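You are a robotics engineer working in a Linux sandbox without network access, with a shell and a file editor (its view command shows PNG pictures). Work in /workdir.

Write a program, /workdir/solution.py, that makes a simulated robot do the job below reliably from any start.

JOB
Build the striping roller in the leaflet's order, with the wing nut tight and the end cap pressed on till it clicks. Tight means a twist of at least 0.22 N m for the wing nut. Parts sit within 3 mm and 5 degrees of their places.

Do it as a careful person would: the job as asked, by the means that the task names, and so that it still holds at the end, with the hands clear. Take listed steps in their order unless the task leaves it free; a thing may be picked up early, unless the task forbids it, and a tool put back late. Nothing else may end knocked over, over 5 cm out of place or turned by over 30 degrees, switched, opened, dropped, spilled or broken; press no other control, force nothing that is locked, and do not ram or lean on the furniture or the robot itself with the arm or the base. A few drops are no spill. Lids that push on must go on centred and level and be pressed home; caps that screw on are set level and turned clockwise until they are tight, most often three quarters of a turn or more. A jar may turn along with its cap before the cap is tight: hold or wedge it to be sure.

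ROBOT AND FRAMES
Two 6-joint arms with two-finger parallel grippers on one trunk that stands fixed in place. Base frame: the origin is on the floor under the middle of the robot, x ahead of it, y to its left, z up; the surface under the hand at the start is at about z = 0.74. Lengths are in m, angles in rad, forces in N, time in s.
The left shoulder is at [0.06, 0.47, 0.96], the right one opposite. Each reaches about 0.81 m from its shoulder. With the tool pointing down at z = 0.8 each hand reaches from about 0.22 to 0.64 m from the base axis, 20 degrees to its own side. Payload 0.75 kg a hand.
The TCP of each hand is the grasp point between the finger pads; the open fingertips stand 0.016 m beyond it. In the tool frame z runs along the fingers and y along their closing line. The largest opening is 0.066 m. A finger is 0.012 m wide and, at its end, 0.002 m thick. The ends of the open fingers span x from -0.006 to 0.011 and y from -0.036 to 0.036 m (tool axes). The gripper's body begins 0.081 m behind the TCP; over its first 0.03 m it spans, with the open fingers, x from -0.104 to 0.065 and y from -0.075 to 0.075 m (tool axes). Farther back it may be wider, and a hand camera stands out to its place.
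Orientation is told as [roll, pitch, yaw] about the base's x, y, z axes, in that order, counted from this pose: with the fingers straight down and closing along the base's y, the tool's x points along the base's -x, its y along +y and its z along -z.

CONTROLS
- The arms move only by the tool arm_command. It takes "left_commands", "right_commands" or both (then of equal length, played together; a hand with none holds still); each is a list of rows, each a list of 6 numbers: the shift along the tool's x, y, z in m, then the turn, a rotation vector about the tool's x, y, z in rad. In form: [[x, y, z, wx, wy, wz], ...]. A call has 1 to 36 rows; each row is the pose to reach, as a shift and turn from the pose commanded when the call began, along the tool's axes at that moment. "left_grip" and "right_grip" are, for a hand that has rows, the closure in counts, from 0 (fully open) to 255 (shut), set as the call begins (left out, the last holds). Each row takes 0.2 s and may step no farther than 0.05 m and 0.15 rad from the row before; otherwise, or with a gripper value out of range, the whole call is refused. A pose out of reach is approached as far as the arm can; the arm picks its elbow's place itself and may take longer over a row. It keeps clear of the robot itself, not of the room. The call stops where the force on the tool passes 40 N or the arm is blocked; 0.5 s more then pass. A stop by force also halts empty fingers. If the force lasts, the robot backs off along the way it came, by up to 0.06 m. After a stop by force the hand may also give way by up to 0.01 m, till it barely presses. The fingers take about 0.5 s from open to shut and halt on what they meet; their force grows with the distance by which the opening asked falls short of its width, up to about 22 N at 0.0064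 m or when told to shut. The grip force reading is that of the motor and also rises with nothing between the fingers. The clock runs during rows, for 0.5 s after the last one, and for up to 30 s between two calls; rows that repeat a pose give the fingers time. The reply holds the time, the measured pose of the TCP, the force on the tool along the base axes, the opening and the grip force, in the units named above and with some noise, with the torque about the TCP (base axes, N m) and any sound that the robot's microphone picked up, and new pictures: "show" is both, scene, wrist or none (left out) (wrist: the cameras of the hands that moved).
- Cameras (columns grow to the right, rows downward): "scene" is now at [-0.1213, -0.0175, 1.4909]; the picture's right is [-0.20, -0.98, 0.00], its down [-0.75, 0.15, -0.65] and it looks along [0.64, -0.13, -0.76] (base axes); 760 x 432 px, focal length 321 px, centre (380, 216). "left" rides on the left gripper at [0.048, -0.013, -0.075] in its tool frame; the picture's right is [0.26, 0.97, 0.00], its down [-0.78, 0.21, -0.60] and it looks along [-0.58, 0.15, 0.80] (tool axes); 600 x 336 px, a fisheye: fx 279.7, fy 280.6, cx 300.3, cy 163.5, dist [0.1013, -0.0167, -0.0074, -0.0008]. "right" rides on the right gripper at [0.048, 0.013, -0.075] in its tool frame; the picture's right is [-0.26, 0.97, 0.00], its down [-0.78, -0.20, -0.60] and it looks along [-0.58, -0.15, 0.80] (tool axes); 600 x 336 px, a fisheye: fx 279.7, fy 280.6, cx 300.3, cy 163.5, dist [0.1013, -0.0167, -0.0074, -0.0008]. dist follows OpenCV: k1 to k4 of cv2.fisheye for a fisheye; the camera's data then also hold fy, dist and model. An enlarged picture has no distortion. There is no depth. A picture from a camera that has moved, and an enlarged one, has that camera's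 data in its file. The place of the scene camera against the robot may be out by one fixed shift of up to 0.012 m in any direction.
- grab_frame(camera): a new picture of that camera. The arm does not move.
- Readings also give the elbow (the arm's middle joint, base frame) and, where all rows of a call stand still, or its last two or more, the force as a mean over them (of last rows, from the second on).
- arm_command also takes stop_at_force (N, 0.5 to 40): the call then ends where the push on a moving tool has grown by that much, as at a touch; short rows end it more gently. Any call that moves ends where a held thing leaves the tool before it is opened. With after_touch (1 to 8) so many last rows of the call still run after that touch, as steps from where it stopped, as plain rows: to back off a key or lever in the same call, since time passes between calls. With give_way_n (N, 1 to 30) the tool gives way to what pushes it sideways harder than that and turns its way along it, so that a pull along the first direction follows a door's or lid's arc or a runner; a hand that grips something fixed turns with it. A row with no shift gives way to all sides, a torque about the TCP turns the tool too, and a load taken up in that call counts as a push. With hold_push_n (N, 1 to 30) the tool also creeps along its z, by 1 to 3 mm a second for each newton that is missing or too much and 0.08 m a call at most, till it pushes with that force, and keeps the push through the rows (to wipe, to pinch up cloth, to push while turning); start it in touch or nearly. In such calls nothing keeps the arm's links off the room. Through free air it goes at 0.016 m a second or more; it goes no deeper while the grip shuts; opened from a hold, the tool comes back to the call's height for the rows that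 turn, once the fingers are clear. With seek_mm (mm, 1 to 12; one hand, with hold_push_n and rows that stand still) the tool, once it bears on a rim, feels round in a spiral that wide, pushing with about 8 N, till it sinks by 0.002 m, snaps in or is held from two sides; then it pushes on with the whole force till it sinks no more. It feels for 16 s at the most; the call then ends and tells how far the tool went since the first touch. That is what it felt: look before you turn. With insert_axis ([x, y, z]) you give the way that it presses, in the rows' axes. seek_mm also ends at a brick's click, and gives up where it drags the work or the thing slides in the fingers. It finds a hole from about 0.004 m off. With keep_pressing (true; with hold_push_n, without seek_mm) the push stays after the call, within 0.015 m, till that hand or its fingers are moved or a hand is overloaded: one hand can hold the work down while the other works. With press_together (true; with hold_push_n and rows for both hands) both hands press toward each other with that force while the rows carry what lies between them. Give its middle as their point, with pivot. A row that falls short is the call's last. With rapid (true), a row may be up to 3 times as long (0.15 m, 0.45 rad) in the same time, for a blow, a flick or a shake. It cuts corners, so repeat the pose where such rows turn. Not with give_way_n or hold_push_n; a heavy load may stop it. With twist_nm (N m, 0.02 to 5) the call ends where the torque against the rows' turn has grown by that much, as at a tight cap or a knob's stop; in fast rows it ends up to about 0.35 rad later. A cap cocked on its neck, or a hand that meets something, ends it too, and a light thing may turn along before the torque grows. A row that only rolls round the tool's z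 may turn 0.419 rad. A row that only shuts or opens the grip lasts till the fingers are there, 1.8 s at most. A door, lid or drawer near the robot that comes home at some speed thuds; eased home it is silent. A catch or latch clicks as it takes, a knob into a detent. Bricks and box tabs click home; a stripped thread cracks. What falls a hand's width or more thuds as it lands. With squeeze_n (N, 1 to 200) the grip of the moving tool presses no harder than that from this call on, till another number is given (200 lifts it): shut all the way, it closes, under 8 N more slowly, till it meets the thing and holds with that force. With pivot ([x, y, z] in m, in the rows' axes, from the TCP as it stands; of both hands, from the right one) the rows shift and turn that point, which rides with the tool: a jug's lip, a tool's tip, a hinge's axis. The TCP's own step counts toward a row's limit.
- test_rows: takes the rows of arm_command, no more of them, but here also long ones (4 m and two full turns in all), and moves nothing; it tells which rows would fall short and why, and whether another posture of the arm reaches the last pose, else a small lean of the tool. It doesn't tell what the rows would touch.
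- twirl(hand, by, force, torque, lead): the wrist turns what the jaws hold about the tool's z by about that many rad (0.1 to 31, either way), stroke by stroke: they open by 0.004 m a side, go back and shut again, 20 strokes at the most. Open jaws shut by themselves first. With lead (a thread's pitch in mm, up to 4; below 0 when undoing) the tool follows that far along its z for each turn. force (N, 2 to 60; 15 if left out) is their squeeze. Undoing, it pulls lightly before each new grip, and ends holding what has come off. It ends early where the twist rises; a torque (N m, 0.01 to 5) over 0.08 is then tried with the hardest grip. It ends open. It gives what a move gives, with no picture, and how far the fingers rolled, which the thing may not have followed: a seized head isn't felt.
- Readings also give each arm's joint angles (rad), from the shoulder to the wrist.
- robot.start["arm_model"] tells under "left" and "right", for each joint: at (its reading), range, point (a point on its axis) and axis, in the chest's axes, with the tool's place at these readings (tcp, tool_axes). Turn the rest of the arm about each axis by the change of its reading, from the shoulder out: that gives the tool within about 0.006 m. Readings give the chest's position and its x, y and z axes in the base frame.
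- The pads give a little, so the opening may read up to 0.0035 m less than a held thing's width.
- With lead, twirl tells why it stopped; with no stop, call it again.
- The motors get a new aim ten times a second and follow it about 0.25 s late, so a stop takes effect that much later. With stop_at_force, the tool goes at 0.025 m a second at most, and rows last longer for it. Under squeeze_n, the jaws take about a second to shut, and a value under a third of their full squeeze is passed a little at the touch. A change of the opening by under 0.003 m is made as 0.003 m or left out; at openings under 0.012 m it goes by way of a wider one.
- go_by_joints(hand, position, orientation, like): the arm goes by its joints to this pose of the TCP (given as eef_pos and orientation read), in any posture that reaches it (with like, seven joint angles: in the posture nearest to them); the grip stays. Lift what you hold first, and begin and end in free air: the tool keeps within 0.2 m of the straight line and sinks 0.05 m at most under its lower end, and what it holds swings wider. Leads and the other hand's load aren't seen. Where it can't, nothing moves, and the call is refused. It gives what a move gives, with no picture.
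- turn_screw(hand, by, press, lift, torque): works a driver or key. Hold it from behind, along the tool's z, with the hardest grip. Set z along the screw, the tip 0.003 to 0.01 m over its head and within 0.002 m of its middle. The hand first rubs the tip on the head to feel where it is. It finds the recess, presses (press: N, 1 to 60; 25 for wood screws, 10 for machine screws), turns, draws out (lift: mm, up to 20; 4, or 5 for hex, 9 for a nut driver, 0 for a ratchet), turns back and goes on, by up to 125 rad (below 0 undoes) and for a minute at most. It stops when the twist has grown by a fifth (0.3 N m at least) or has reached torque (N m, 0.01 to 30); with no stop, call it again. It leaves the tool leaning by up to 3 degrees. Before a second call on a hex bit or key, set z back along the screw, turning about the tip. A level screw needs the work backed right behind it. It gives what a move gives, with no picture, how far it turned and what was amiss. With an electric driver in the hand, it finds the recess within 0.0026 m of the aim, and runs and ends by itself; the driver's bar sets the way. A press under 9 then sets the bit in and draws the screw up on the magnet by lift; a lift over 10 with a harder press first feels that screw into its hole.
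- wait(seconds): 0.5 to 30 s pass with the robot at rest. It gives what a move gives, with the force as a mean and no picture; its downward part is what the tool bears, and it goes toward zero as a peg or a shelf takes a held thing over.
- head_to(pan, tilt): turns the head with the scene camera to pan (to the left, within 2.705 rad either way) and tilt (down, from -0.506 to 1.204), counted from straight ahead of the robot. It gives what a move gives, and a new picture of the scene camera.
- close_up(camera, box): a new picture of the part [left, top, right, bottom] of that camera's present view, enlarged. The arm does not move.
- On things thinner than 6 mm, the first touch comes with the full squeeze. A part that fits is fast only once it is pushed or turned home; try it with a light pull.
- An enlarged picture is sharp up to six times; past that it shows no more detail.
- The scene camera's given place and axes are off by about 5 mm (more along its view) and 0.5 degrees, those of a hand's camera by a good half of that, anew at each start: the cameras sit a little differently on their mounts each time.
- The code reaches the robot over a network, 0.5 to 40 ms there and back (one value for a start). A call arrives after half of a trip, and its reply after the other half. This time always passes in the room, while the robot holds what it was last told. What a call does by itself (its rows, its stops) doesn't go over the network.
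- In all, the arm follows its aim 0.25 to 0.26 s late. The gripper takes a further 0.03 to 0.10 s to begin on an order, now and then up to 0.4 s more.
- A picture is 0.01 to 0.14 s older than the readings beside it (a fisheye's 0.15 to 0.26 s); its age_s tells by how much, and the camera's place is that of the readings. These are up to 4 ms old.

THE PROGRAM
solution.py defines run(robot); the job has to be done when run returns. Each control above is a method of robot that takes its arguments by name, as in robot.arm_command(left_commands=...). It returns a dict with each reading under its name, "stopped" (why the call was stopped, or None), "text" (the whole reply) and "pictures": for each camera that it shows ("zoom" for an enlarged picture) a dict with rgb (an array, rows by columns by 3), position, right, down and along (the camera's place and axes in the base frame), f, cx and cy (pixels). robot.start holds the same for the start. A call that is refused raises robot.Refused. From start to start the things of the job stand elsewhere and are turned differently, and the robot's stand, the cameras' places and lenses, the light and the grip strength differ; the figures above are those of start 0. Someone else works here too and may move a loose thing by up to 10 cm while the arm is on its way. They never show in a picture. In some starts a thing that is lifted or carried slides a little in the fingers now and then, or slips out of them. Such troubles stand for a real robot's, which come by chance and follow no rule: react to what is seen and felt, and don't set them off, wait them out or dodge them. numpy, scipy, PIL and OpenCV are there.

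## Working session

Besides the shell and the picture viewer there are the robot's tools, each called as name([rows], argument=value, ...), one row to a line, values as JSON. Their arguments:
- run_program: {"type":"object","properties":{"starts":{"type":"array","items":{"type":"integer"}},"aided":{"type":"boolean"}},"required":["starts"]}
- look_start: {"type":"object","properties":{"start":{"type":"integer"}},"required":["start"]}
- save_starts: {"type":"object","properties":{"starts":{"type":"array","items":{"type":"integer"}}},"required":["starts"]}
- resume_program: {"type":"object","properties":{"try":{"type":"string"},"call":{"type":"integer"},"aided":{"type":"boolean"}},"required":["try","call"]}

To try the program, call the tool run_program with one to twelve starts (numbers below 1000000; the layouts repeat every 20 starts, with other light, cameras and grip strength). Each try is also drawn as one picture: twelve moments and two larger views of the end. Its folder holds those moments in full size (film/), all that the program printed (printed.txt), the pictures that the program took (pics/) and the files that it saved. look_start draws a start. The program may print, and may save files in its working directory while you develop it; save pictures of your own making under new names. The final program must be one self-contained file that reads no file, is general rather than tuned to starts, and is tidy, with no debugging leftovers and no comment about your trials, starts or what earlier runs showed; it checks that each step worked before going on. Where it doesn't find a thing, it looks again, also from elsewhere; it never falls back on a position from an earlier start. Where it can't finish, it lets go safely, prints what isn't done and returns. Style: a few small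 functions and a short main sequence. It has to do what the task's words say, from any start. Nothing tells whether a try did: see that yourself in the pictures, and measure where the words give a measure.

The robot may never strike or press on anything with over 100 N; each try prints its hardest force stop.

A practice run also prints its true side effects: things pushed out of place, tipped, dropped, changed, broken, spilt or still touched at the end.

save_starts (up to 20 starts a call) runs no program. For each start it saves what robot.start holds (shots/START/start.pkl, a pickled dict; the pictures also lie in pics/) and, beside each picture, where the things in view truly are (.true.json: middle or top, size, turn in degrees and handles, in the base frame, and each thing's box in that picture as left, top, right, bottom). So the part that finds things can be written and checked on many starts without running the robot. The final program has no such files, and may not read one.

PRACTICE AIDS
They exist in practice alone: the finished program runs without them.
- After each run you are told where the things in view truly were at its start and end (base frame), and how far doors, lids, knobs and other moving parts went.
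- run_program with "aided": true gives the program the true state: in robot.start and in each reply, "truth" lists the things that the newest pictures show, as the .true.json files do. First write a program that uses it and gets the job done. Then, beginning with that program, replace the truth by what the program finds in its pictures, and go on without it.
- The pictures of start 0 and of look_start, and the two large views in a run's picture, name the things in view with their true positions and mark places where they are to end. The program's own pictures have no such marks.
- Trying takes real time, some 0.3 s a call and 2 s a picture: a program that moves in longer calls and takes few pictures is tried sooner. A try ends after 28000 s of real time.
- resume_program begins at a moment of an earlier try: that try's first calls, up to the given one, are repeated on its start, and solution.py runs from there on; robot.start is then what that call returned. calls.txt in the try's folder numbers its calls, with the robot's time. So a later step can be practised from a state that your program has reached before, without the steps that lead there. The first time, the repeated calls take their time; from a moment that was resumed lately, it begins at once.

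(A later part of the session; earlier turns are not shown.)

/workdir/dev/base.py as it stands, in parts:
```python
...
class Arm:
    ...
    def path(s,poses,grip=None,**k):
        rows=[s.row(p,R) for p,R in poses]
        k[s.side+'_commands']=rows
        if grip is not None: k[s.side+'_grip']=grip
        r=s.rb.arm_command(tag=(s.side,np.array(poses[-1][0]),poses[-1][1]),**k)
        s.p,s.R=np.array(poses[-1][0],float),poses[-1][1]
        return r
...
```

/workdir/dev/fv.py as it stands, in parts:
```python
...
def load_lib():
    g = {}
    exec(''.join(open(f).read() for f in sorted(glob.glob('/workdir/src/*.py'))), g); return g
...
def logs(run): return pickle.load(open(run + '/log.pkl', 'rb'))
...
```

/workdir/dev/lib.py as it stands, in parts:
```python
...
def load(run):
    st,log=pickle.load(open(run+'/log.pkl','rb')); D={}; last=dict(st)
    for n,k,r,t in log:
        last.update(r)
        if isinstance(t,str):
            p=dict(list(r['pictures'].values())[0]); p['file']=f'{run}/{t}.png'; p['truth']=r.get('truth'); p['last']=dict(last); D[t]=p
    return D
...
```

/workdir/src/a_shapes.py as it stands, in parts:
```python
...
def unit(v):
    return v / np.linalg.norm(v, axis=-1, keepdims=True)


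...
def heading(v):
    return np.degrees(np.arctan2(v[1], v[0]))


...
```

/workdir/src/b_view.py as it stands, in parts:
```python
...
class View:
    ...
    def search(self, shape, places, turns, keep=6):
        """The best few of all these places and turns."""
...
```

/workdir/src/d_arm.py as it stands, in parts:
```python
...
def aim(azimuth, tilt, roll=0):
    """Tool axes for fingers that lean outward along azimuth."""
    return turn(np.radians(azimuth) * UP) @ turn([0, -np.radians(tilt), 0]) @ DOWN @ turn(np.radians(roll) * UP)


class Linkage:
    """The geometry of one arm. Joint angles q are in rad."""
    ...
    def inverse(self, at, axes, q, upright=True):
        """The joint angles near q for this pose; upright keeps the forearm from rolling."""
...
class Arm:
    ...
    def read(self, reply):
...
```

```bash
cd /workdir; cat > /tmp/r1.py <<'EOF'
import sys,re,glob; sys.path.insert(0,'/workdir/dev')
from fv import *
globals().update(load_lib())
np.set_printoptions(precision=2,suppress=True,linewidth=200)
for run in ['runs/035_start13','runs/035_start11','runs/035_start10']:
    st,log=logs(run); P=pickle.load(open(run+'/points.pkl','rb')); H=pickle.loads([v[1] for v in P.values() if v[0]=='tighten'][0])[0]
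    if run.endswith('13'): print(np.array(st['arm_model']['right']['range']))
    for side in ('right','left')[:1+run.endswith('13')]:
        L=Linkage(st,side); h=H[side]; ax=h['axle']; at=ax[2]-0.022*ax[3][:,2]; up=ax[3][:,2]; out=unit((at-L.points[1])*[1,1,0]); s=unit(np.cross(up,out)); A=np.c_[np.cross(s,up),s,up]
        print(run,side,np.hypot(*(at-L.points[1])[:2]).round(3),np.degrees([up@out,up@s]))
        for tilt in (45,55,65,75,85):
            res=[]
            for sg in (-1,1):
                q=np.array([np.radians(heading(out))*L.axes[0,2],0.9,1.0,0,0.3,0]); best=None
                for yaw in range(0,91,2):
                    axes=A@aim(sg*yaw,tilt)
                    try: q=L.inverse(at-axes@h['corner'],axes,q,upright=False); best=sg*yaw,q
                    except Hitch: break
                res.append(best)
            print('  ',tilt,res)
EOF
python3 /tmp/r1.py; for r in 032_start1 032_start7 035_start12 035_start15 035_start17 035_start11 035_start13; do python3 - $r <<'EOF'
import sys,re
L=open('/workdir/runs/'+sys.argv[1]+'/log.txt').read().split('POINT tighten')[-1].split('\n'); tot=0; prev=None; pz=None; lo=-1e9; hi=1e9
for l in L:
    m=re.search(r'see_nut f\d+ .*\(\[.*, (\S+)\], \S+ (\S+)\)',l)
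    if m:
        y=float(m[2]); tot+=0 if prev is None else (prev-y+90)%360-90; first=y if prev is None else first; prev=y
        z0=float(m[1])*1000+tot/360*1.25; lo=max(lo,z0-0.5); hi=min(hi,z0+0.5)
print(sys.argv[1],first,'z at first yaw %.2f..%.2f'%(lo,hi))
EOF
done
```

```text
[[-3.05  3.05]
 [-1.82  1.22]
 [ 0.    0.  ]
 [ 0.03  3.11]
 [-3.05  3.05]
 [-1.83  2.2 ]
 [-3.05  3.05]]
runs/035_start13 right 0.697 [0.06 0.  ]
   45 [(-42, array([ 0.83,  1.08,  0.4 , -0.59,  1.17,  1.  ])), (42, array([ 0.49,  1.13,  0.33,  0.69,  1.21, -1.  ]))]
   55 [(-50, array([ 0.89,  1.14,  0.38, -0.84,  1.21,  1.24])), (50, array([ 0.43,  1.22,  0.26,  0.92,  1.26, -1.21]))]
   65 [(-54, array([ 0.93,  1.19,  0.38,  5.22,  1.23, -4.87])), (52, array([ 0.4 ,  1.16,  0.49,  1.17,  1.19, -1.46]))]
   75 [(-56, array([ 0.96,  1.26,  0.37,  1.87, -1.26, -1.59])), (54, array([ 0.38,  1.22,  0.49, -1.76, -1.22,  1.53]))]
   85 [(-56, array([ 0.97,  1.29,  0.43,  1.66, -1.26, -1.43])), (56, array([ 0.36,  1.36,  0.34, -1.58, -1.28,  1.48]))]
runs/035_start13 left 0.744 [-0.4  0. ]
   45 [None, None]
   55 [(-26, array([ 0.62,  1.16,  0.36,  0.68,  0.86, -0.82])), (28, array([ 0.87,  1.2 ,  0.26, -0.6 ,  0.91,  0.81]))]
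   65 [(-36, array([ 0.56,  1.26,  0.27,  1.01,  0.93, -1.15])), (36, array([ 0.93,  1.19,  0.38, -0.97,  0.89,  1.2 ]))]
   75 [(-40, array([ 0.53,  1.3 ,  0.3 , -1.84, -0.94,  1.73])), (40, array([ 0.96,  1.23,  0.4 ,  1.87, -0.91, -1.68]))]
   85 [(-42, array([ 0.51,  1.38,  0.27, -1.59, -0.97,  1.55])), (42, array([ 0.98,  1.32,  0.36,  1.63, -0.96, -1.49]))]
runs/035_start11 right 0.695 [1.06 0.  ]
   45 [(-42, array([ 0.83,  1.09,  0.42, -0.64,  1.18,  1.  ])), (40, array([ 0.5 ,  1.12,  0.37,  0.61,  1.18, -0.96]))]
   55 [(-50, array([ 0.89,  1.14,  0.41, -0.89,  1.21,  1.25])), (48, array([ 0.45,  1.16,  0.38,  0.87,  1.19, -1.22]))]
   65 [(-54, array([ 0.93,  1.19,  0.42,  2.03, -1.23, -1.71])), (52, array([ 0.41,  1.2 ,  0.41, -2.04, -1.2 ,  1.73]))]
   75 [(-56, array([ 0.96,  1.25,  0.42,  1.82, -1.25, -1.57])), (54, array([ 0.38,  1.25,  0.43, -1.83, -1.22,  1.57]))]
   85 [(-58, array([ 0.97,  1.28,  0.49,  1.62, -1.3 , -1.41])), (54, array([ 0.37,  1.28,  0.49, -1.61, -1.23,  1.41]))]
runs/035_start10 right 0.698 [ 0.27 -0.  ]
   45 [(-40, array([ 0.85,  1.09,  0.42, -0.67,  1.16,  0.99])), (42, array([ 0.52,  1.12,  0.34,  0.59,  1.2 , -0.98]))]
   55 [(-48, array([ 0.9 ,  1.14,  0.43, -0.93,  1.18,  1.25])), (50, array([ 0.46,  1.18,  0.3 ,  0.83,  1.24, -1.21]))]
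   65 [(-52, array([ 0.94,  1.18,  0.45, -1.16,  1.2 ,  1.44])), (54, array([ 0.42,  1.23,  0.3 , -5.23,  1.25,  4.9 ]))]
   75 [(-54, array([ 0.97,  1.24,  0.46,  1.77, -1.22, -1.55])), (56, array([ 0.39,  1.3 ,  0.28, -1.88, -1.27,  1.63]))]
   85 [(-54, array([ 0.98,  1.28,  0.51,  1.56, -1.24, -1.4 ])), (56, array([ 0.37,  1.31,  0.38, -1.67, -1.27,  1.46]))]
032_start1 44.0 z at first yaw 915.58..915.67
032_start7 36.0 z at first yaw 915.66..915.68
035_start12 58.0 z at first yaw 915.64..915.73
035_start15 36.0 z at first yaw 915.66..915.67
035_start17 55.0 z at first yaw 915.61..915.70
035_start11 58.0 z at first yaw 915.63..915.73
035_start13 42.0 z at first yaw 915.58..915.67
```

```bash
cd /workdir && ls && cat build.sh && wc -l src/*.py && cat src/a_shapes.py src/b_view.py
```

```text
build.sh
dev
pics
runs
shots
solution.py
src
start0
v
cd /workdir; cat src/*.py "$@" > solution.py; python3 -m pyflakes solution.py 2>/dev/null; cd /tmp && python3 -c "exec(open('/workdir/solution.py').read())"
  160 src/a_shapes.py
  177 src/b_view.py
  111 src/c_scene.py
  202 src/d_arm.py
  180 src/e_hand.py
  139 src/f_fetch.py
  146 src/g_mount.py
  110 src/h_nut.py
   21 src/i_run.py
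 1246 total
"""Builds the striping roller: rings and spacers onto the axle, then the wing nut and the end cap.

The arms' readings are off by many millimetres, so the scene camera only tells roughly where things
lie. Every fine move goes by the hand cameras, which fit the outlines of parts, axle and fingers.
The right hand mounts all parts. The left hand passes on what lies too far away and watches the axle
from the side. Lengths are in metres and angles in degrees, unless a comment says otherwise.
"""
import re
from collections import namedtuple
from contextlib import suppress
from copy import copy

import cv2
import numpy as np
from scipy.ndimage import gaussian_filter1d
from scipy.spatial.transform import Rotation

LEAFLET = ["end disc", "narrow ring", "short spacer", "narrow ring", "long spacer", "wide ring",
           "long spacer", "narrow ring", "short spacer", "narrow ring", "end disc", "wing nut", "end cap"]

BOARD_Z = 0.752  # top of the parts board
AXLE_HEIGHT = 0.175  # the axle's tip over the board
AXLE_LENGTH = 0.163  # from its collar to its tip
HANDLE_HEIGHT = 0.075  # the handle's middle over the board
HANDLE_TO_AXLE = 0.125
PITCH = 0.00125
TILT = 45  # the hands lean this far from upright, or they would not reach the axle
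STEEP = 5  # the left hand's lean when it has to turn the wing nut
CARRY_Z = BOARD_Z + AXLE_HEIGHT + 0.045
UP = np.array([0.0, 0.0, 1.0])


class Hitch(Exception):
    """A step went wrong and may be tried again. A second argument is a thing that was not found."""


class Stop(Hitch):
    """A move ended early."""


def unit(v):
    return v / np.linalg.norm(v, axis=-1, keepdims=True)


def turn(vector):
    return Rotation.from_rotvec(vector).as_matrix()


def rotvec(matrix):
    return Rotation.from_matrix(matrix).as_rotvec()


def wrap(angle):
    """The angle of a line, between -90 and 90 degrees."""
    return (angle + 90) % 180 - 90


def heading(v):
    return np.degrees(np.arctan2(v[1], v[0]))


def distance_to(points, a, b):
    """From the points to the line that runs from a to b."""
    share = np.clip((points - a) @ (b - a) / ((b - a) @ (b - a) + 1e-12), 0, 1)
    return np.linalg.norm(points - a - share[..., None] * (b - a), axis=-1)


# ---------------------------------------------------------------------------------------- shapes
# A shape gives points and tangents of the edges that an eye sees. Shapes are drawn up in mm.

def segments(lines, count):
    lines = np.array(lines, float) / 1000
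    share = (np.arange(count)[:, None] + 0.5) / count
    points = np.vstack([a + (b - a) * share for a, b in lines])
    return points, np.repeat(unit(lines[:, 1] - lines[:, 0]), count, axis=0)


class Wire:
    """Edges that do not depend on the point of view."""

    def __init__(self, points, tangents):
        self.points, self.tangents = points, tangents

    def edges(self, eye):
        return self.points, self.tangents


class Turned:
    """A round part: its side from z to z, and its front arcs and whole circles as (radius, z)."""

    def __init__(self, radius, side, arcs=(), circles=()):
        self.radius, self.side, self.arcs, self.circles = radius, side, arcs, circles

    def edges(self, eye):
        facing = np.arctan2(eye[1], eye[0])
        half = np.arccos(min(0.99, self.radius / 1000 / np.hypot(*eye[:2])))
        sides = [[(self.radius * np.cos(a), self.radius * np.sin(a), z) for z in self.side]
                 for a in (facing - half, facing + half)]
        pieces = [segments(sides, int(8 + 0.6 * np.ptp(self.side)))]
        for span, curves in ((half, self.arcs), (np.pi, self.circles)):
            for r, z in curves:
                count = int(8 + 2.2 * span * r ** 0.75)
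                a = facing + span * ((2 * np.arange(count) + 1) / count - 1)
                pieces.append((np.c_[r * np.cos(a), r * np.sin(a), np.full(count, z)] / 1000,
                               np.c_[-np.sin(a), np.cos(a), 0 * a]))
        return [np.vstack(column) for column in zip(*pieces)]


class WingNut(Turned):
    """A hub with two wings along x; hub, wings and axle hide each other."""
    WING = [(9, 2), (13.4, 3.1), (20.6, 11), (19.7, 17), (13, 17), (7.9, 10.2)]

    def edges(self, eye):
        lines = [[(end * r, face, z) for r, z in pair]
                 for end in (-1, 1) for face in (-2.1, 2.1) for pair in zip(self.WING, self.WING[1:])]
        points, tangents = (np.vstack(pair) for pair in zip(super().edges(eye), segments(lines, 4)))
        rays = 1000 * points + unit(eye - points) * np.arange(0.8, 30)[:, None, None]
        x, y, z = np.abs(rays[..., 0]), np.abs(rays[..., 1]), rays[..., 2]
        hub = (np.hypot(x, y) < 8.6) & (z > 0.3) & (z < 9.9)
        axle = (np.hypot(x, y) < 4) & (z < 20)
        wings = (y < 1.9) & (x < 20) & (z > np.maximum(2.4, 1.1 * x - 11.2)) & (z < np.minimum(16.6, 1.33 * x - 0.8))
        seen = ~(hub | axle | wings).any(axis=0)
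        return points[seen], tangents[seen]


def ring(radius, height, chamfer, hub=()):
    return Turned(radius, (chamfer, height - chamfer),
                  arcs=[(radius, height - chamfer), (radius, chamfer), (radius - chamfer, 0)],
                  circles=[(radius - chamfer, height), (4.4, height - 0.6), *((r, height) for r in hub)])


def rod(length, with_tip=True):
    """The top of the axle, with its origin at the tip."""
    tip = ([(4, -1.7), (4, -26)][:1 + (length > 0.026)], [(3, 0)]) if with_tip else ()
    return Turned(4, (-1000 * min(length, 0.06), -1.7), *tip)


# The ends of the open fingers in tool axes, from the middle between their lower corners.
FINGERS = Wire(*segments([[(x, side * (33 + y), z) for x, y, z in line] for side in (-1, 1) for line in (
    [(0, 1.5, 0), (1, 8.5, -11)], [(0, 0, 0), (-9.7, 0, -0.2)], [(-9.7, 0, -0.2), (-15, 1.3, -13.8)])], 12))

# Colours are logarithms of red, green and blue against those of the board.
WHITE, HOLE, GREEN = (0.03, 0.13, 0.38), (-0.6, -0.5, -0.3), (-1.07, -0.61, -0.53)
Part = namedtuple("Part", "radius height colour shape")
PARTS = {
    "end disc": Part(0.017, 0.008, WHITE, ring(17, 8, 0.7)),
    "narrow ring": Part(0.023, 0.011, (0.02, -0.02, -0.35), ring(23, 11, 1.5, hub=[11.4])),
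    "wide ring": Part(0.023, 0.026, (-0.65, -0.27, 0.19), ring(23, 26, 1.5, hub=[11.4])),
    "short spacer": Part(0.012, 0.009, (-1.03, -0.94, -0.74), ring(12, 9, 0.7)),
    "long spacer": Part(0.012, 0.016, (-0.14, -0.61, -0.48), ring(12, 16, 0.7)),
    "wing nut": Part(0.009, 0.0102, (-0.44, -0.39, -0.21),
                     WingNut(9, (0.8, 9.5), [(9, 9.5), (9, 0.8)], [(8.3, 10.2), (5, 10.2)])),
    "end cap": Part(0.008, 0.0136, (0.01, -0.24, -0.47), Turned(8, (0.5, 13.6), [(8, 13.6), (8, 8.7), (8, 0.4)])),
}


def span_of(name):
    return 0.021 if name == "wing nut" else PARTS[name].radius


# -------------------------------------------------------------------------------------- pictures

Fit = namedtuple("Fit", "score at axes")  # score: about the share of the edges that were found
FREE, STIFF = 0.002, 0.04  # how firmly a fit keeps to the turn that it began with


def score_of(fit):
    return fit.score


class View:
    """An enlarged picture, in which shapes are fitted to edges."""

    def __init__(self, picture):
        self.eye = np.array(picture["position"])
        self.axes = np.array([picture["right"], picture["down"], picture["along"]])
        self.focal, self.centre = picture["f"], np.array([picture["cx"], picture["cy"]])
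        self.sharp = np.log(picture["rgb"].astype(np.float32) + 30)
        self.smooth = cv2.GaussianBlur(self.sharp, (0, 0), 1.2)

    def pixel(self, points):
        d = (points - self.eye) @ self.axes.T
        return self.centre + self.focal * d[..., :2] / d[..., 2:]

    def shows(self, pixels):
        return ((pixels > 3) & (pixels < np.array(self.sharp.shape[1::-1]) - 4)).all(axis=-1)

    @staticmethod
    def sample(image, pixels):
        return cv2.remap(image, pixels.astype(np.float32), None, cv2.INTER_LINEAR, borderMode=cv2.BORDER_REPLICATE)

    def without(self, backdrop):
        """This view with everything blurred that an earlier one from the same place has shown too."""
        grid = np.dstack(np.meshgrid(*map(np.arange, self.sharp.shape[1::-1])))
        far = self.eye + np.dstack([(grid - self.centre) / self.focal, np.ones(grid.shape[:2])]) @ self.axes
        before = backdrop.sample(backdrop.smooth, backdrop.pixel(far))
        before += np.median((self.smooth - before)[::8, ::8], axis=(0, 1))
        alike = np.clip(self.smooth, cv2.erode(before, np.ones((7, 7))), cv2.dilate(before, np.ones((7, 7))))
        new = np.clip(np.linalg.norm(self.smooth - alike, axis=2, keepdims=True) / 0.08 - 0.6, 0, 1)
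        view = copy(self)
        view.smooth = new * self.smooth + (1 - new) * cv2.blur(before, (61, 61))
        return view

    def follow(self, backdrop, axle):
        """Moves the axle sideways to where its top looks as it did in an earlier view from the same place."""
        side = unit(np.cross(axle.axes[:, 2], axle.at - self.eye))
        across, down = np.arange(-70, 71) / 10000, np.linspace(0.005, 0.015, 40)
        strip = axle.at + across[:, None] * side - down[:, None, None] * axle.axes[:, 2]
        now, before = (view.sample(view.smooth, view.pixel(strip)).mean(axis=0) for view in (self, backdrop))
        misfits = [np.var(now[i:i + 81] - before[30:111], axis=0).sum() for i in range(61)]
        alike = min(misfits) < 0.2 * np.var(before[30:111], axis=0).sum()
        return axle._replace(at=axle.at + alike * across[40 + np.argmin(misfits)] * side)

    def outline(self, shape, at, axes):
        """The shape's edge points as offsets from its origin and as pixels, and their normals."""
        points, tangents = shape.edges((self.eye - at) @ axes)
        offsets = points @ axes.T
        pixels = self.pixel(at + offsets)
        along = unit(self.pixel(at + offsets + 1e-4 * tangents @ axes.T) - pixels)
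        return offsets, pixels, np.c_[-along[:, 1], along[:, 0]]

    def uncovered(self, shape, at, axes, inside):
        """The shape without the edges behind a body; inside tells it for points in the shape's axes."""
        eye = (self.eye - at) @ axes
        points, tangents = shape.edges(eye)
        seen = ~inside(points + unit(eye - points) * np.arange(0, 0.06, 0.001)[:, None, None]).any(axis=0)
        return Wire(points[seen], tangents[seen])

    def lattice(self, at, across, deep, layers=5):
        """Places around at: a millimetre apart across the line of sight, in a few layers along it."""
        sight = at - self.eye
        side = unit(np.cross(sight, UP))
        steps = np.arange(-across, across + 1e-9, 0.001)
        a, b, d = (g.reshape(-1, 1) for g in np.meshgrid(steps, steps, np.linspace(-deep, deep, layers)))
        return self.eye + (sight + a * side + b * np.cross(unit(sight), side)) * (1 + d / np.linalg.norm(sight))

    def edge_maps(self, scale):
        """How near each pixel is to an edge, for each of twelve directions."""
        small = cv2.resize(self.smooth, None, fx=scale, fy=scale, interpolation=cv2.INTER_AREA)
        gx, gy = cv2.Sobel(small, -1, 1, 0) / 8, cv2.Sobel(small, -1, 0, 1) / 8
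        power = np.array([((gx * np.cos(a) + gy * np.sin(a)) ** 2).sum(axis=2) for a in np.arange(12) * np.pi / 12])
        top = power.max(axis=0)
        edges = ((power > 0.88 * top) * top / (top + 0.035 ** 2)).astype(np.float32)
        maps = np.array([cv2.GaussianBlur(cv2.dilate(e, np.ones((3, 3))), (0, 0), 1.2) for e in edges])
        maps[:, [0, -1]] = maps[:, :, [0, -1]] = 0
        return maps

    def search(self, shape, places, turns, keep=6):
        """The best few of all these places and turns."""
        middle = places.mean(axis=0)
        scale = min(1, 2500 * np.linalg.norm(middle - self.eye) / self.focal)
        maps = self.edge_maps(scale)
        seen = ((places - self.eye) @ self.axes.T).astype(np.float32)[:, None]
        centre = ((self.centre + 0.5) * scale).astype(np.float32)
        scores = []
        for axes in turns:
            offsets, _, normals = (column[::2] for column in self.outline(shape, middle, axes))
            direction = np.round(np.arctan2(normals[:, 1], normals[:, 0]) * 12 / np.pi).astype(int) % 12
            offsets = (offsets @ self.axes.T).astype(np.float32)
            zoom = np.float32(self.focal * scale) / (seen[..., 2] + offsets[:, 2])
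            u, v = (np.clip((seen[..., i] + offsets[:, i]) * zoom + centre[i], 0, maps.shape[2 - i] - 1).astype(np.int32)
                    for i in (0, 1))
            scores.append(maps[direction, v, u].mean(axis=1))
        best, which, fits = np.max(scores, axis=0), np.argmax(scores, axis=0), []
        for _ in range(keep):
            i = best.argmax()
            fits.append(Fit(best[i], places[i], turns[which[i]]))
            best[np.linalg.norm(places - places[i], axis=1) < 0.0032] = -1
        return fits

    def nearest_edges(self, pixels, normals, reach):
        """How far along each normal the likeliest edge lies, and its weight."""
        steps = np.arange(-int(2.5 * reach) - 2, int(2.5 * reach) + 3)
        profile = self.sample(self.smooth, pixels[:, None] + normals[:, None] * steps[:, None])
        slope = np.linalg.norm(profile[:, 2:] - profile[:, :-2], axis=2) / 2
        before, here, after = slope[:, :-2], slope[:, 1:-1], slope[:, 2:]
        peak = (here > before) & (here >= after)
        offset = steps[2:-2] + peak * 0.5 * (before - after) / np.minimum(before + after - 2 * here, -1e-9)
        weight = peak * here ** 2 / (here ** 2 + 0.02 ** 2) * np.exp(-0.5 * (offset / reach) ** 2)
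        return offset[np.arange(len(offset)), weight.argmax(axis=1)], weight.max(axis=1)

    def refine(self, shape, first, stiffness):
        """Pulls the shape onto the edges near it."""
        _, at, axes = first
        for reach in np.geomspace(0.001, 0.00012, 12):
            offsets, pixels, normals = self.outline(shape, at, axes)
            scale = self.focal / np.linalg.norm(at - self.eye)
            error, weight = self.nearest_edges(pixels, normals, max(reach * scale, 1))
            inside = self.shows(pixels)
            weight = weight * inside
            moves = [*np.eye(3), *(np.cross(axis, offsets) for axis in np.eye(3))]
            slopes = np.array([((self.pixel(at + offsets + 1e-5 * m) - pixels) * normals).sum(axis=1) * 1e5
                               for m in moves])
            prior = (np.r_[[0.01] * 3, np.ones(3) * stiffness] * scale) ** 2
            back = np.r_[first.at - at, rotvec(first.axes @ axes.T)]
            step = np.linalg.solve(slopes * weight @ slopes.T + np.diag(prior), slopes @ (weight * error) + prior * back)
            at, axes = at + step[:3], turn(step[3:]) @ axes
        return Fit(weight.sum() / max(inside.sum(), 0.6 * len(weight)), at, axes)

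    def best(self, shape, places, turns, stiffness=FREE):
        return max((self.refine(shape, fit, stiffness) for fit in self.search(shape, places, turns)), key=score_of)

    def locate(self, shape, at, axes, across, deep=None, leans=(0,), spins=(0,), stiffness=FREE):
        """The best fit within across and deep of this pose, leaning (in rad) and spun as listed."""
        ahead = unit((at - self.eye) * [1, 1, 0])
        turns = [turn(a * ahead + b * np.cross(ahead, UP)) @ axes @ turn(np.radians(spin) * UP)
                 for a in leans for b in leans for spin in spins]
        return self.best(shape, self.lattice(at, across, deep or across), turns, stiffness)

    def onto_thread(self, fit):
        """Moves a rod's tip to the distance and height at which the thread's ripple shows."""
        eye = (self.eye - fit.at) @ fit.axes
        around = np.arctan2(eye[1], eye[0]) + np.linspace(-0.7, 0.7, 7)[:, None]
        z = np.arange(-0.07, 0.04, 0.0002)
        front = np.stack(np.broadcast_arrays(0.004 * np.cos(around), 0.004 * np.sin(around), z), axis=-1)
        shade = self.sample(self.sharp, self.pixel(fit.at + front @ fit.axes.T)).mean(axis=(0, 2))
        scales = np.arange(0.8, 1.25, 0.005)
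        waves = (shade - gaussian_filter1d(shade, 4)) * np.exp(2j * np.pi * z * scales[:, None] / PITCH)
        best = np.abs(waves.sum(axis=1)).argmax()
        ripple = np.abs(gaussian_filter1d(waves[best], 6))
        length = int(122 / scales[best])
        window = np.r_[-np.ones(40), np.ones(length), -np.ones(40)]
        match = np.correlate(ripple / (ripple + 0.3 * ripple.max() + 1e-9) - 0.3, window, "valid") / len(window)
        tip = fit.at + (z[match.argmax() + 40 + length] + 0.0017) * fit.axes[:, 2]
        return Fit(match.max(), self.eye + (tip - self.eye) * scales[best], fit.axes)

    def locate_axle(self, at, axes, within, leans, bare):
        """The axle's tip, and whether its thread was seen."""
        shape, ahead = rod(bare), unit((at - self.eye) * [1, 1, 0])
        fits = self.search(shape, self.lattice(at, within, within, 9), [turn(a * ahead) @ axes for a in leans])
        thread = max(map(self.onto_thread, fits), key=score_of)
        if thread.score < 0.26:
            return max((self.refine(shape, fit, STIFF) for fit in fits), key=score_of), False
        turns = [turn(a * ahead) @ thread.axes for a in (-0.02, 0, 0.02)]
        return self.best(shape, self.lattice(thread.at, 0.002, 0.001), turns, STIFF), True
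```

```bash
cd /workdir && cat src/c_scene.py src/d_arm.py
```

```text
# ------------------------------------------------------------------------------ the scene camera

CELL = 0.002  # size of a pixel in the plan of the table
PLAN = np.dstack(np.meshgrid(np.arange(0.05, 0.95, CELL), np.arange(-0.6, 0.6, CELL), indexing="ij"))
TINT = np.float32([[0.33, 0.33, 0.33], [2.0, -2.0, 0], [0, 1.6, -1.6]]).T  # makes hue count more than shade
HEAD_POSES = [(0.0, 0.8), (0.0, 1.05), (0.35, 0.85), (-0.35, 0.85)]  # pan and tilt in rad
Thing = namedtuple("Thing", "name at radius height score")


def plan_of(view):
    """The picture laid onto the board's plane, the colours of its ground, and where the board is."""
    pixels = view.pixel(np.dstack([PLAN, np.full(PLAN.shape[:2], BOARD_Z)]))
    plan, shown = view.sample(view.sharp, pixels), view.shows(pixels)
    ground = cv2.medianBlur(np.uint8(100 * (plan - 3.3)), 51) / np.float32(100) + np.float32(3.305)
    wood = cv2.blur((2 * ground[..., 0] - ground[..., 2]) * shown, (61, 61))
    seed = np.unravel_index(wood.argmax(), wood.shape)
    alike = np.uint8(shown & (np.linalg.norm((ground - ground[seed]) @ TINT, axis=2) < 0.33))
    regions = cv2.connectedComponents(cv2.erode(alike, np.ones((7, 7))))[1]
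    board = cv2.fillConvexPoly(0 * alike, cv2.convexHull(cv2.findNonZero(np.uint8(regions == regions[seed]))), 1)
    return np.where(shown[..., None], plan, ground) @ TINT, ground @ TINT, board > 0


def slant_at(view, at):
    """How far the plan shifts a point here for each metre of its height."""
    return (at[:2] - view.eye[:2]) / (view.eye[2] - BOARD_Z)


def sprite(strokes):
    """A small plan painted with round strokes (from, to, radius, colour), and the area that counts."""
    half = int(max(np.abs([a, b]).max() + radius for a, b, radius, _ in strokes) / CELL) + 4
    grid = np.dstack(np.mgrid[-half:half + 1, -half:half + 1]) * CELL
    image, area = np.zeros((*grid.shape[:2], 3)), np.zeros(grid.shape[:2])
    for a, b, radius, colour in strokes:
        depth = radius - distance_to(grid, a, b)
        image += np.clip(0.5 + depth / CELL, 0, 1)[..., None] * (colour @ TINT - image)
        area = np.maximum(area, depth > -0.007)
    return cv2.GaussianBlur(np.float32(image), (0, 0), 0.6), np.float32(area)


def best_match(plan, cell, sprites):
    """How well (0 to 1), where near this cell and by which sprite the plan is matched best."""
    found = []
    for index, (image, area) in enumerate(sprites):
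        size = len(image) + 20
        patch = cv2.getRectSubPix(plan, (size, size), (float(cell[1]), float(cell[0])))
        overlap, own = cv2.matchTemplate(patch, image, cv2.TM_CCORR), (image ** 2).sum()
        there = cv2.matchTemplate((patch ** 2).sum(axis=2), area, cv2.TM_CCORR)
        gain = np.clip(overlap / own, 0.7, 1.4)
        _, score, _, (j, i) = cv2.minMaxLoc(2 * gain * overlap / (there + gain ** 2 * own))
        found.append((score, PLAN[tuple(cell)] + CELL * np.array([i - 10, j - 10]), index))
    return max(found, key=lambda match: match[0])


def part_sprites(name, slant):
    """How the part may look in the plan, about its middle."""
    part = PARTS[name]
    top = part.height / 2 * slant
    strokes = [(-top, top, part.radius, np.array(part.colour) - 0.25), (top, top, part.radius, part.colour)]
    if name.endswith("ring"):
        strokes.append((top, top, 0.0114, WHITE))
    if name != "end cap":
        strokes.append((top, top, 0.0042, HOLE))
    if name != "wing nut":
        return [sprite(strokes)]
    wings = [0.017 * np.array([np.cos(a), np.sin(a)]) for a in np.radians(np.arange(0, 180, 20))]
    return [sprite([(top - w, top + w, 0.004, part.colour)] + strokes) for w in wings]


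def find_parts(view, frame):
    """What may be loose parts on the board. A place can have several names; all but the best count less."""
    plan, ground, board = plan_of(view)
    plan -= ground
    for piece in frame:
        shade = piece.at[:2], piece.at[:2] + piece.height * slant_at(view, piece.at)
        board &= distance_to(PLAN, *shade) > piece.radius + 0.012
    unusual = cv2.GaussianBlur(np.linalg.norm(plan, axis=2), (0, 0), 5)
    things = []
    for cell in np.argwhere(board & (unusual > 0.08) & (unusual == cv2.dilate(unusual, np.ones((7, 7))))):
        slant = slant_at(view, PLAN[tuple(cell)])
        for name, part in PARTS.items():
            score, at, _ = best_match(plan, cell, part_sprites(name, slant))
            things.append(Thing(name, np.r_[at - part.height / 2 * slant, BOARD_Z], part.radius, part.height, score))
    rivals = [max(other.score for other in things if overlap(thing, other)) for thing in things]
    things = [thing._replace(score=thing.score - 0.2 * (thing.score < best)) for thing, best in zip(things, rivals)]
    return [thing for thing in things if thing.score > 0.3]


def overlap(one, other):
    return np.linalg.norm(one.at - other.at) < max(one.radius, other.radius) + 0.012


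def find_frame(view):
    """The frame as a row of upright pieces, the axle first; empty if it is not seen."""
    plan, _, board = plan_of(view)
    plan -= np.median(plan[board], axis=0)
    near = cv2.dilate(np.uint8(board), np.ones((41, 41)))
    green = cv2.GaussianBlur(np.exp(-((plan - GREEN @ TINT) ** 2).sum(axis=2) / 0.2), (0, 0), 12) * near
    ways = [np.array([np.cos(a), np.sin(a)]) for a in np.radians(np.arange(0, 180, 5))]
    score, at, way = best_match(plan, np.unravel_index(green.argmax(), green.shape),
                                [sprite([(-0.05 * w, 0.05 * w, 0.016, GREEN)]) for w in ways])
    handle = np.r_[at - HANDLE_HEIGHT * slant_at(view, at), BOARD_Z + AXLE_HEIGHT]
    around = np.array([(x, y, 0) for x in range(-20, 21) for y in range(-20, 21)]) / 1000
    ends = np.vstack([handle + np.r_[side * HANDLE_TO_AXLE * ways[way], 0] + around for side in (-1, 1)])
    axle = view.search(Turned(4, (-1000 * AXLE_LENGTH, 0)), ends, [np.eye(3)], keep=1)[0]
    if score < 0.4 or axle.score < 0.4:
        return []
    foot, toward = axle.at - AXLE_HEIGHT * UP, unit(handle - axle.at)
    return [Thing("axle", foot, 0.025, AXLE_HEIGHT, axle.score)] + [
        Thing("handle", foot + d * toward, 0.02, HANDLE_HEIGHT + 0.02, score) for d in np.arange(0.03, 0.19, 0.025)]


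# ------------------------------------------------------------------------------------------ arms

DOWN = np.diag([-1.0, 1.0, -1.0])  # the tool's axes at zero roll, pitch and yaw
JOINTS = [0, 1, 3, 4, 5, 6]  # the readings that belong to real joints
SIDEWAYS = [0, 3, 5]  # the joints that take the tool out of the arm's upright plane
SOFTNESS = np.array([2.7, 2.7, 2.7, 8, 8, 8]) / 1000  # rad per N m
OPEN, SHUT = 0, 255


def aim(azimuth, tilt, roll=0):
    """Tool axes for fingers that lean outward along azimuth."""
    return turn(np.radians(azimuth) * UP) @ turn([0, -np.radians(tilt), 0]) @ DOWN @ turn(np.radians(roll) * UP)


class Linkage:
    """The geometry of one arm. Joint angles q are in rad."""

    def __init__(self, start, side):
        model, chest = start["arm_model"][side], np.array(start["chest position"])
        self.rest, self.points, self.axes = (np.array(model[key])[JOINTS] for key in ("at", "point", "axis"))
        self.points, self.axes = self.points + chest, unit(self.axes)
        self.tcp = model["tcp"] + chest
        self.tool = Rotation.from_matrix(np.transpose(model["tool_axes"])).as_matrix()

    def forward(self, q):
        """The tool's place and axes, then the joints' places and axes."""
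        rotation, shift, points, axes = np.eye(3), np.zeros(3), [], []
        for point, axis, step in zip(self.points, self.axes, turn(self.axes * (q - self.rest)[:, None])):
            points.append(rotation @ point + shift)
            axes.append(rotation @ axis)
            shift, rotation = shift + rotation @ (point - step @ point), rotation @ step
        return rotation @ self.tcp + shift, rotation @ self.tool, np.array(points), np.array(axes)

    def jacobian(self, q):
        at, _, points, axes = self.forward(q)
        return np.vstack([np.cross(axes, at - points).T, axes.T])

    def inverse(self, at, axes, q, upright=True):
        """The joint angles near q for this pose; upright keeps the forearm from rolling."""
        free = np.array([1, 1, 1, not upright, 1, 1])
        q, weights = q * free, np.repeat([1, 0.2], 3)
        for _ in range(60):
            here, facing = self.forward(q)[:2]
            error = weights * np.r_[at - here, rotvec(axes @ facing.T)]
            slopes = weights[:, None] * self.jacobian(q) * free
            step = np.linalg.solve(slopes.T @ slopes + 1e-7 * np.eye(6), slopes.T @ error)
            q = q + step / max(1, np.abs(step).max() / 0.3)
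            if np.abs(step).max() < 1e-5:
                break
        if np.abs(error).max() > 0.001 or q[2] < 0.25:
            raise Hitch("a place is out of reach")
        return q

    def order_for(self, q, lag):
        """What to command so that the soft joints come to rest at q; lag is the sign of their last move."""
        tcp, _, points, axes = self.forward(q)
        shoulder, elbow, wrist = points[[1, 2, 4]]
        masses = [(0.79, 0.3 * shoulder + 0.7 * elbow), (0.74, (elbow + wrist) / 2), (0.115, wrist),
                  (0.65, (wrist + tcp) / 2)]
        upper, lower = (sum(np.cross(at - points[j], -9.81 * kg * UP) @ axes[j] for kg, at in masses[j - 1:])
                        for j in (1, 2))
        sag = np.array([0, 4 + 2.17 * upper, 2.6 * lower, 0, 1.5, 0])
        friction = np.array([2 + 0.2 * upper, 3.5 + 1.65 * upper, 2.2 * lower, 0, 2.5, 0])
        return q + (friction * lag - sag) / 1000


class Arm:
    """Moves one arm so that its readings end up where they are wanted."""

    def __init__(self, robot, side):
        self.robot, self.side, self.linkage = robot, side, Linkage(robot.start, side)
        self.shoulder = self.linkage.points[1]
        self.read(robot.start)
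        self.goal, self.sent = self.at, (self.at, self.axes)
        self.order, self.lag, self.tilt, self.roll = self.q, np.zeros(6), 0, 0
        self.clicked = False

    def read(self, reply):
        self.at, self.width = np.array(reply[self.side + "_eef_pos"]), reply[self.side + "_gripper_width"]
        self.axes = Rotation.from_euler("xyz", reply[self.side + "_orientation"]).as_matrix() @ DOWN
        self.torque = np.array(reply[self.side + "_wrist_torque"])
        q = np.array(reply[self.side + "_joint angles"])[JOINTS]
        slopes = self.linkage.jacobian(q)[:3]
        error = self.at - self.linkage.forward(q)[0]
        self.q = q + np.linalg.solve(slopes.T @ slopes + 1e-3 * np.eye(6), slopes.T @ error)

    def call(self, control, **arguments):
        try:
            reply = getattr(self.robot, control)(**arguments)
        except self.robot.Refused as refusal:
            raise Hitch(f"a move was refused ({refusal})") from None
        self.read(reply)
        self.clicked |= bool(re.search("heard:.*(click|snap)", reply["text"]))
        if reply["stopped"] or "out of reach" in reply["text"]:
            self.sent = self.at, self.axes
            raise Stop(reply["stopped"] or "a move fell short")

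    def distance(self, at):
        return np.hypot(*(at - self.shoulder)[:2])

    def outward(self, at):
        return unit((at - self.shoulder) * [1, 1, 0])

    def azimuth(self, at):
        return heading(at - self.shoulder)

    def solve(self, at, tilt, roll, q):
        return self.linkage.inverse(at, aim(self.azimuth(at), tilt, roll), q)

    def send(self, poses, grip=None, **options):
        """Commands these poses in rows of a lawful length."""
        rows = [self.sent]
        for at, axes in poses:
            before, facing = rows[-1]
            spin = rotvec(facing.T @ axes)
            count = int(max(np.linalg.norm(at - before) / 0.048, np.linalg.norm(spin) / 0.145)) + 1
            rows += [(before + t * (at - before), facing @ turn(t * spin)) for t in np.arange(1, count + 1) / count]
        if grip is not None:
            options[self.side + "_grip"] = grip
        for first in range(1, len(rows), 36):
            (before, facing), batch = self.sent, rows[first:first + 36]
            options[self.side + "_commands"] = [np.r_[(at - before) @ facing, rotvec(facing.T @ axes)].tolist()
                                                for at, axes in batch]
            self.call("arm_command", **options)
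            self.sent = batch[-1]

    def play(self, path, planar=False, pause=0, **options):
        """Goes through these joint angles after a pause of some rows; planar allows no move sideways."""
        q, lag, orders = self.q, self.lag, []
        for goal in path:
            before, lag = lag, np.clip(lag + (goal - q) / 0.0007, -1, 1)
            if not orders and np.abs(lag - before)[1:3].max() > 0.5:
                orders.append(self.linkage.order_for(q, lag))
            q = goal
            orders.append(self.linkage.order_for(q, lag))
        orders = np.array(orders + orders[-1:])
        if planar:
            orders[:, SIDEWAYS], lag[0] = self.order[SIDEWAYS], self.lag[0]
        self.order, self.lag = orders[-1], lag
        self.send([self.sent] * pause + [self.linkage.forward(order)[:2] for order in orders], **options)

    def line(self, at, tilt=None, roll=None, step=0.03, **options):
        """Goes straight to this place and eases in."""
        start = np.r_[self.at, self.tilt, self.roll]
        end = np.r_[at, self.tilt if tilt is None else tilt, self.roll if roll is None else roll]
        length = np.linalg.norm(at - self.at)
        count = int(max(length / step, np.abs(end - start)[3:].max() / 6)) + 1
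        rows = [*range(1, count), *([count - 0.4, count - 0.1] if length / count > 0.004 else []), count]
        path = [self.q]
        for row in rows:
            pose = start + (end - start) * row / count
            path.append(self.solve(pose[:3], *pose[3:], path[-1]))
        self.goal, self.tilt, self.roll = end[:3], *end[3:]
        self.play(path[1:], **options)

    def nudge(self, shift, **options):
        self.line(self.goal + shift, **options)

    def jump(self, q):
        """Goes to these joint angles, whatever was commanded before."""
        self.lag = np.sign(q - self.q)
        self.order, like = self.linkage.order_for(q, self.lag), np.zeros(7)
        like[JOINTS] = self.order
        at, axes = self.linkage.forward(self.order)[:2]
        angles = Rotation.from_matrix(axes @ DOWN).as_euler("xyz")
        self.call("go_by_joints", hand=self.side, position=at.tolist(), orientation=angles.tolist(), like=like.tolist())
        self.goal, self.sent = self.at, (at, axes)

    def jump_to(self, at, tilt=TILT):
        swing = np.radians(self.azimuth(at)) * self.linkage.axes[0, 2]
        self.jump(self.solve(at, tilt, 0, np.array([swing, 0.4, 1.5, 0, 0.6, 0])))
        self.goal, self.tilt, self.roll = at, tilt, 0

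    def settle(self, at):
        """Comes to within a millimetre of this place: first from above in the arm's plane, then sideways."""
        out, self.goal = self.outward(at), at
        for attempt in range(8):
            error = at - self.at
            if abs(error @ out) < 0.0007 and abs(error[2]) < 0.002:
                break
            self.goal = self.goal + 0.4 * (attempt > 0) * (error @ out * out + error[2] * UP)
            self.play([self.solve(self.goal + h * UP, self.tilt, self.roll, self.q) for h in (0.004, 0.002, 0.0006, 0)],
                      planar=True)
        for _ in range(12):
            error = np.radians(self.azimuth(at) - self.azimuth(self.at)) * self.linkage.axes[0, 2]
            if abs(error) * self.distance(at) < 0.0005:
                break
            way = np.sign(error)
            self.order[0] += way * max(0.6 * abs(error), 0.0006) + (way - self.lag[0]) * 0.0012
            self.lag[0] = way
            self.send([self.linkage.forward(self.order)[:2]])

    def push(self, force):
        """Leads the soft joints beyond their last order, so that the tool presses with about this force."""
        order = self.order + SOFTNESS * (force @ self.linkage.jacobian(self.q)[:3])
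        before, (at, axes) = self.sent[0], self.linkage.forward(order)[:2]
        self.send([(before + t * (at - before), axes) for t in (0.33, 0.67, 1, 1)])

    def grip(self, closure):
        self.send([self.sent] * 4, grip=closure)
```

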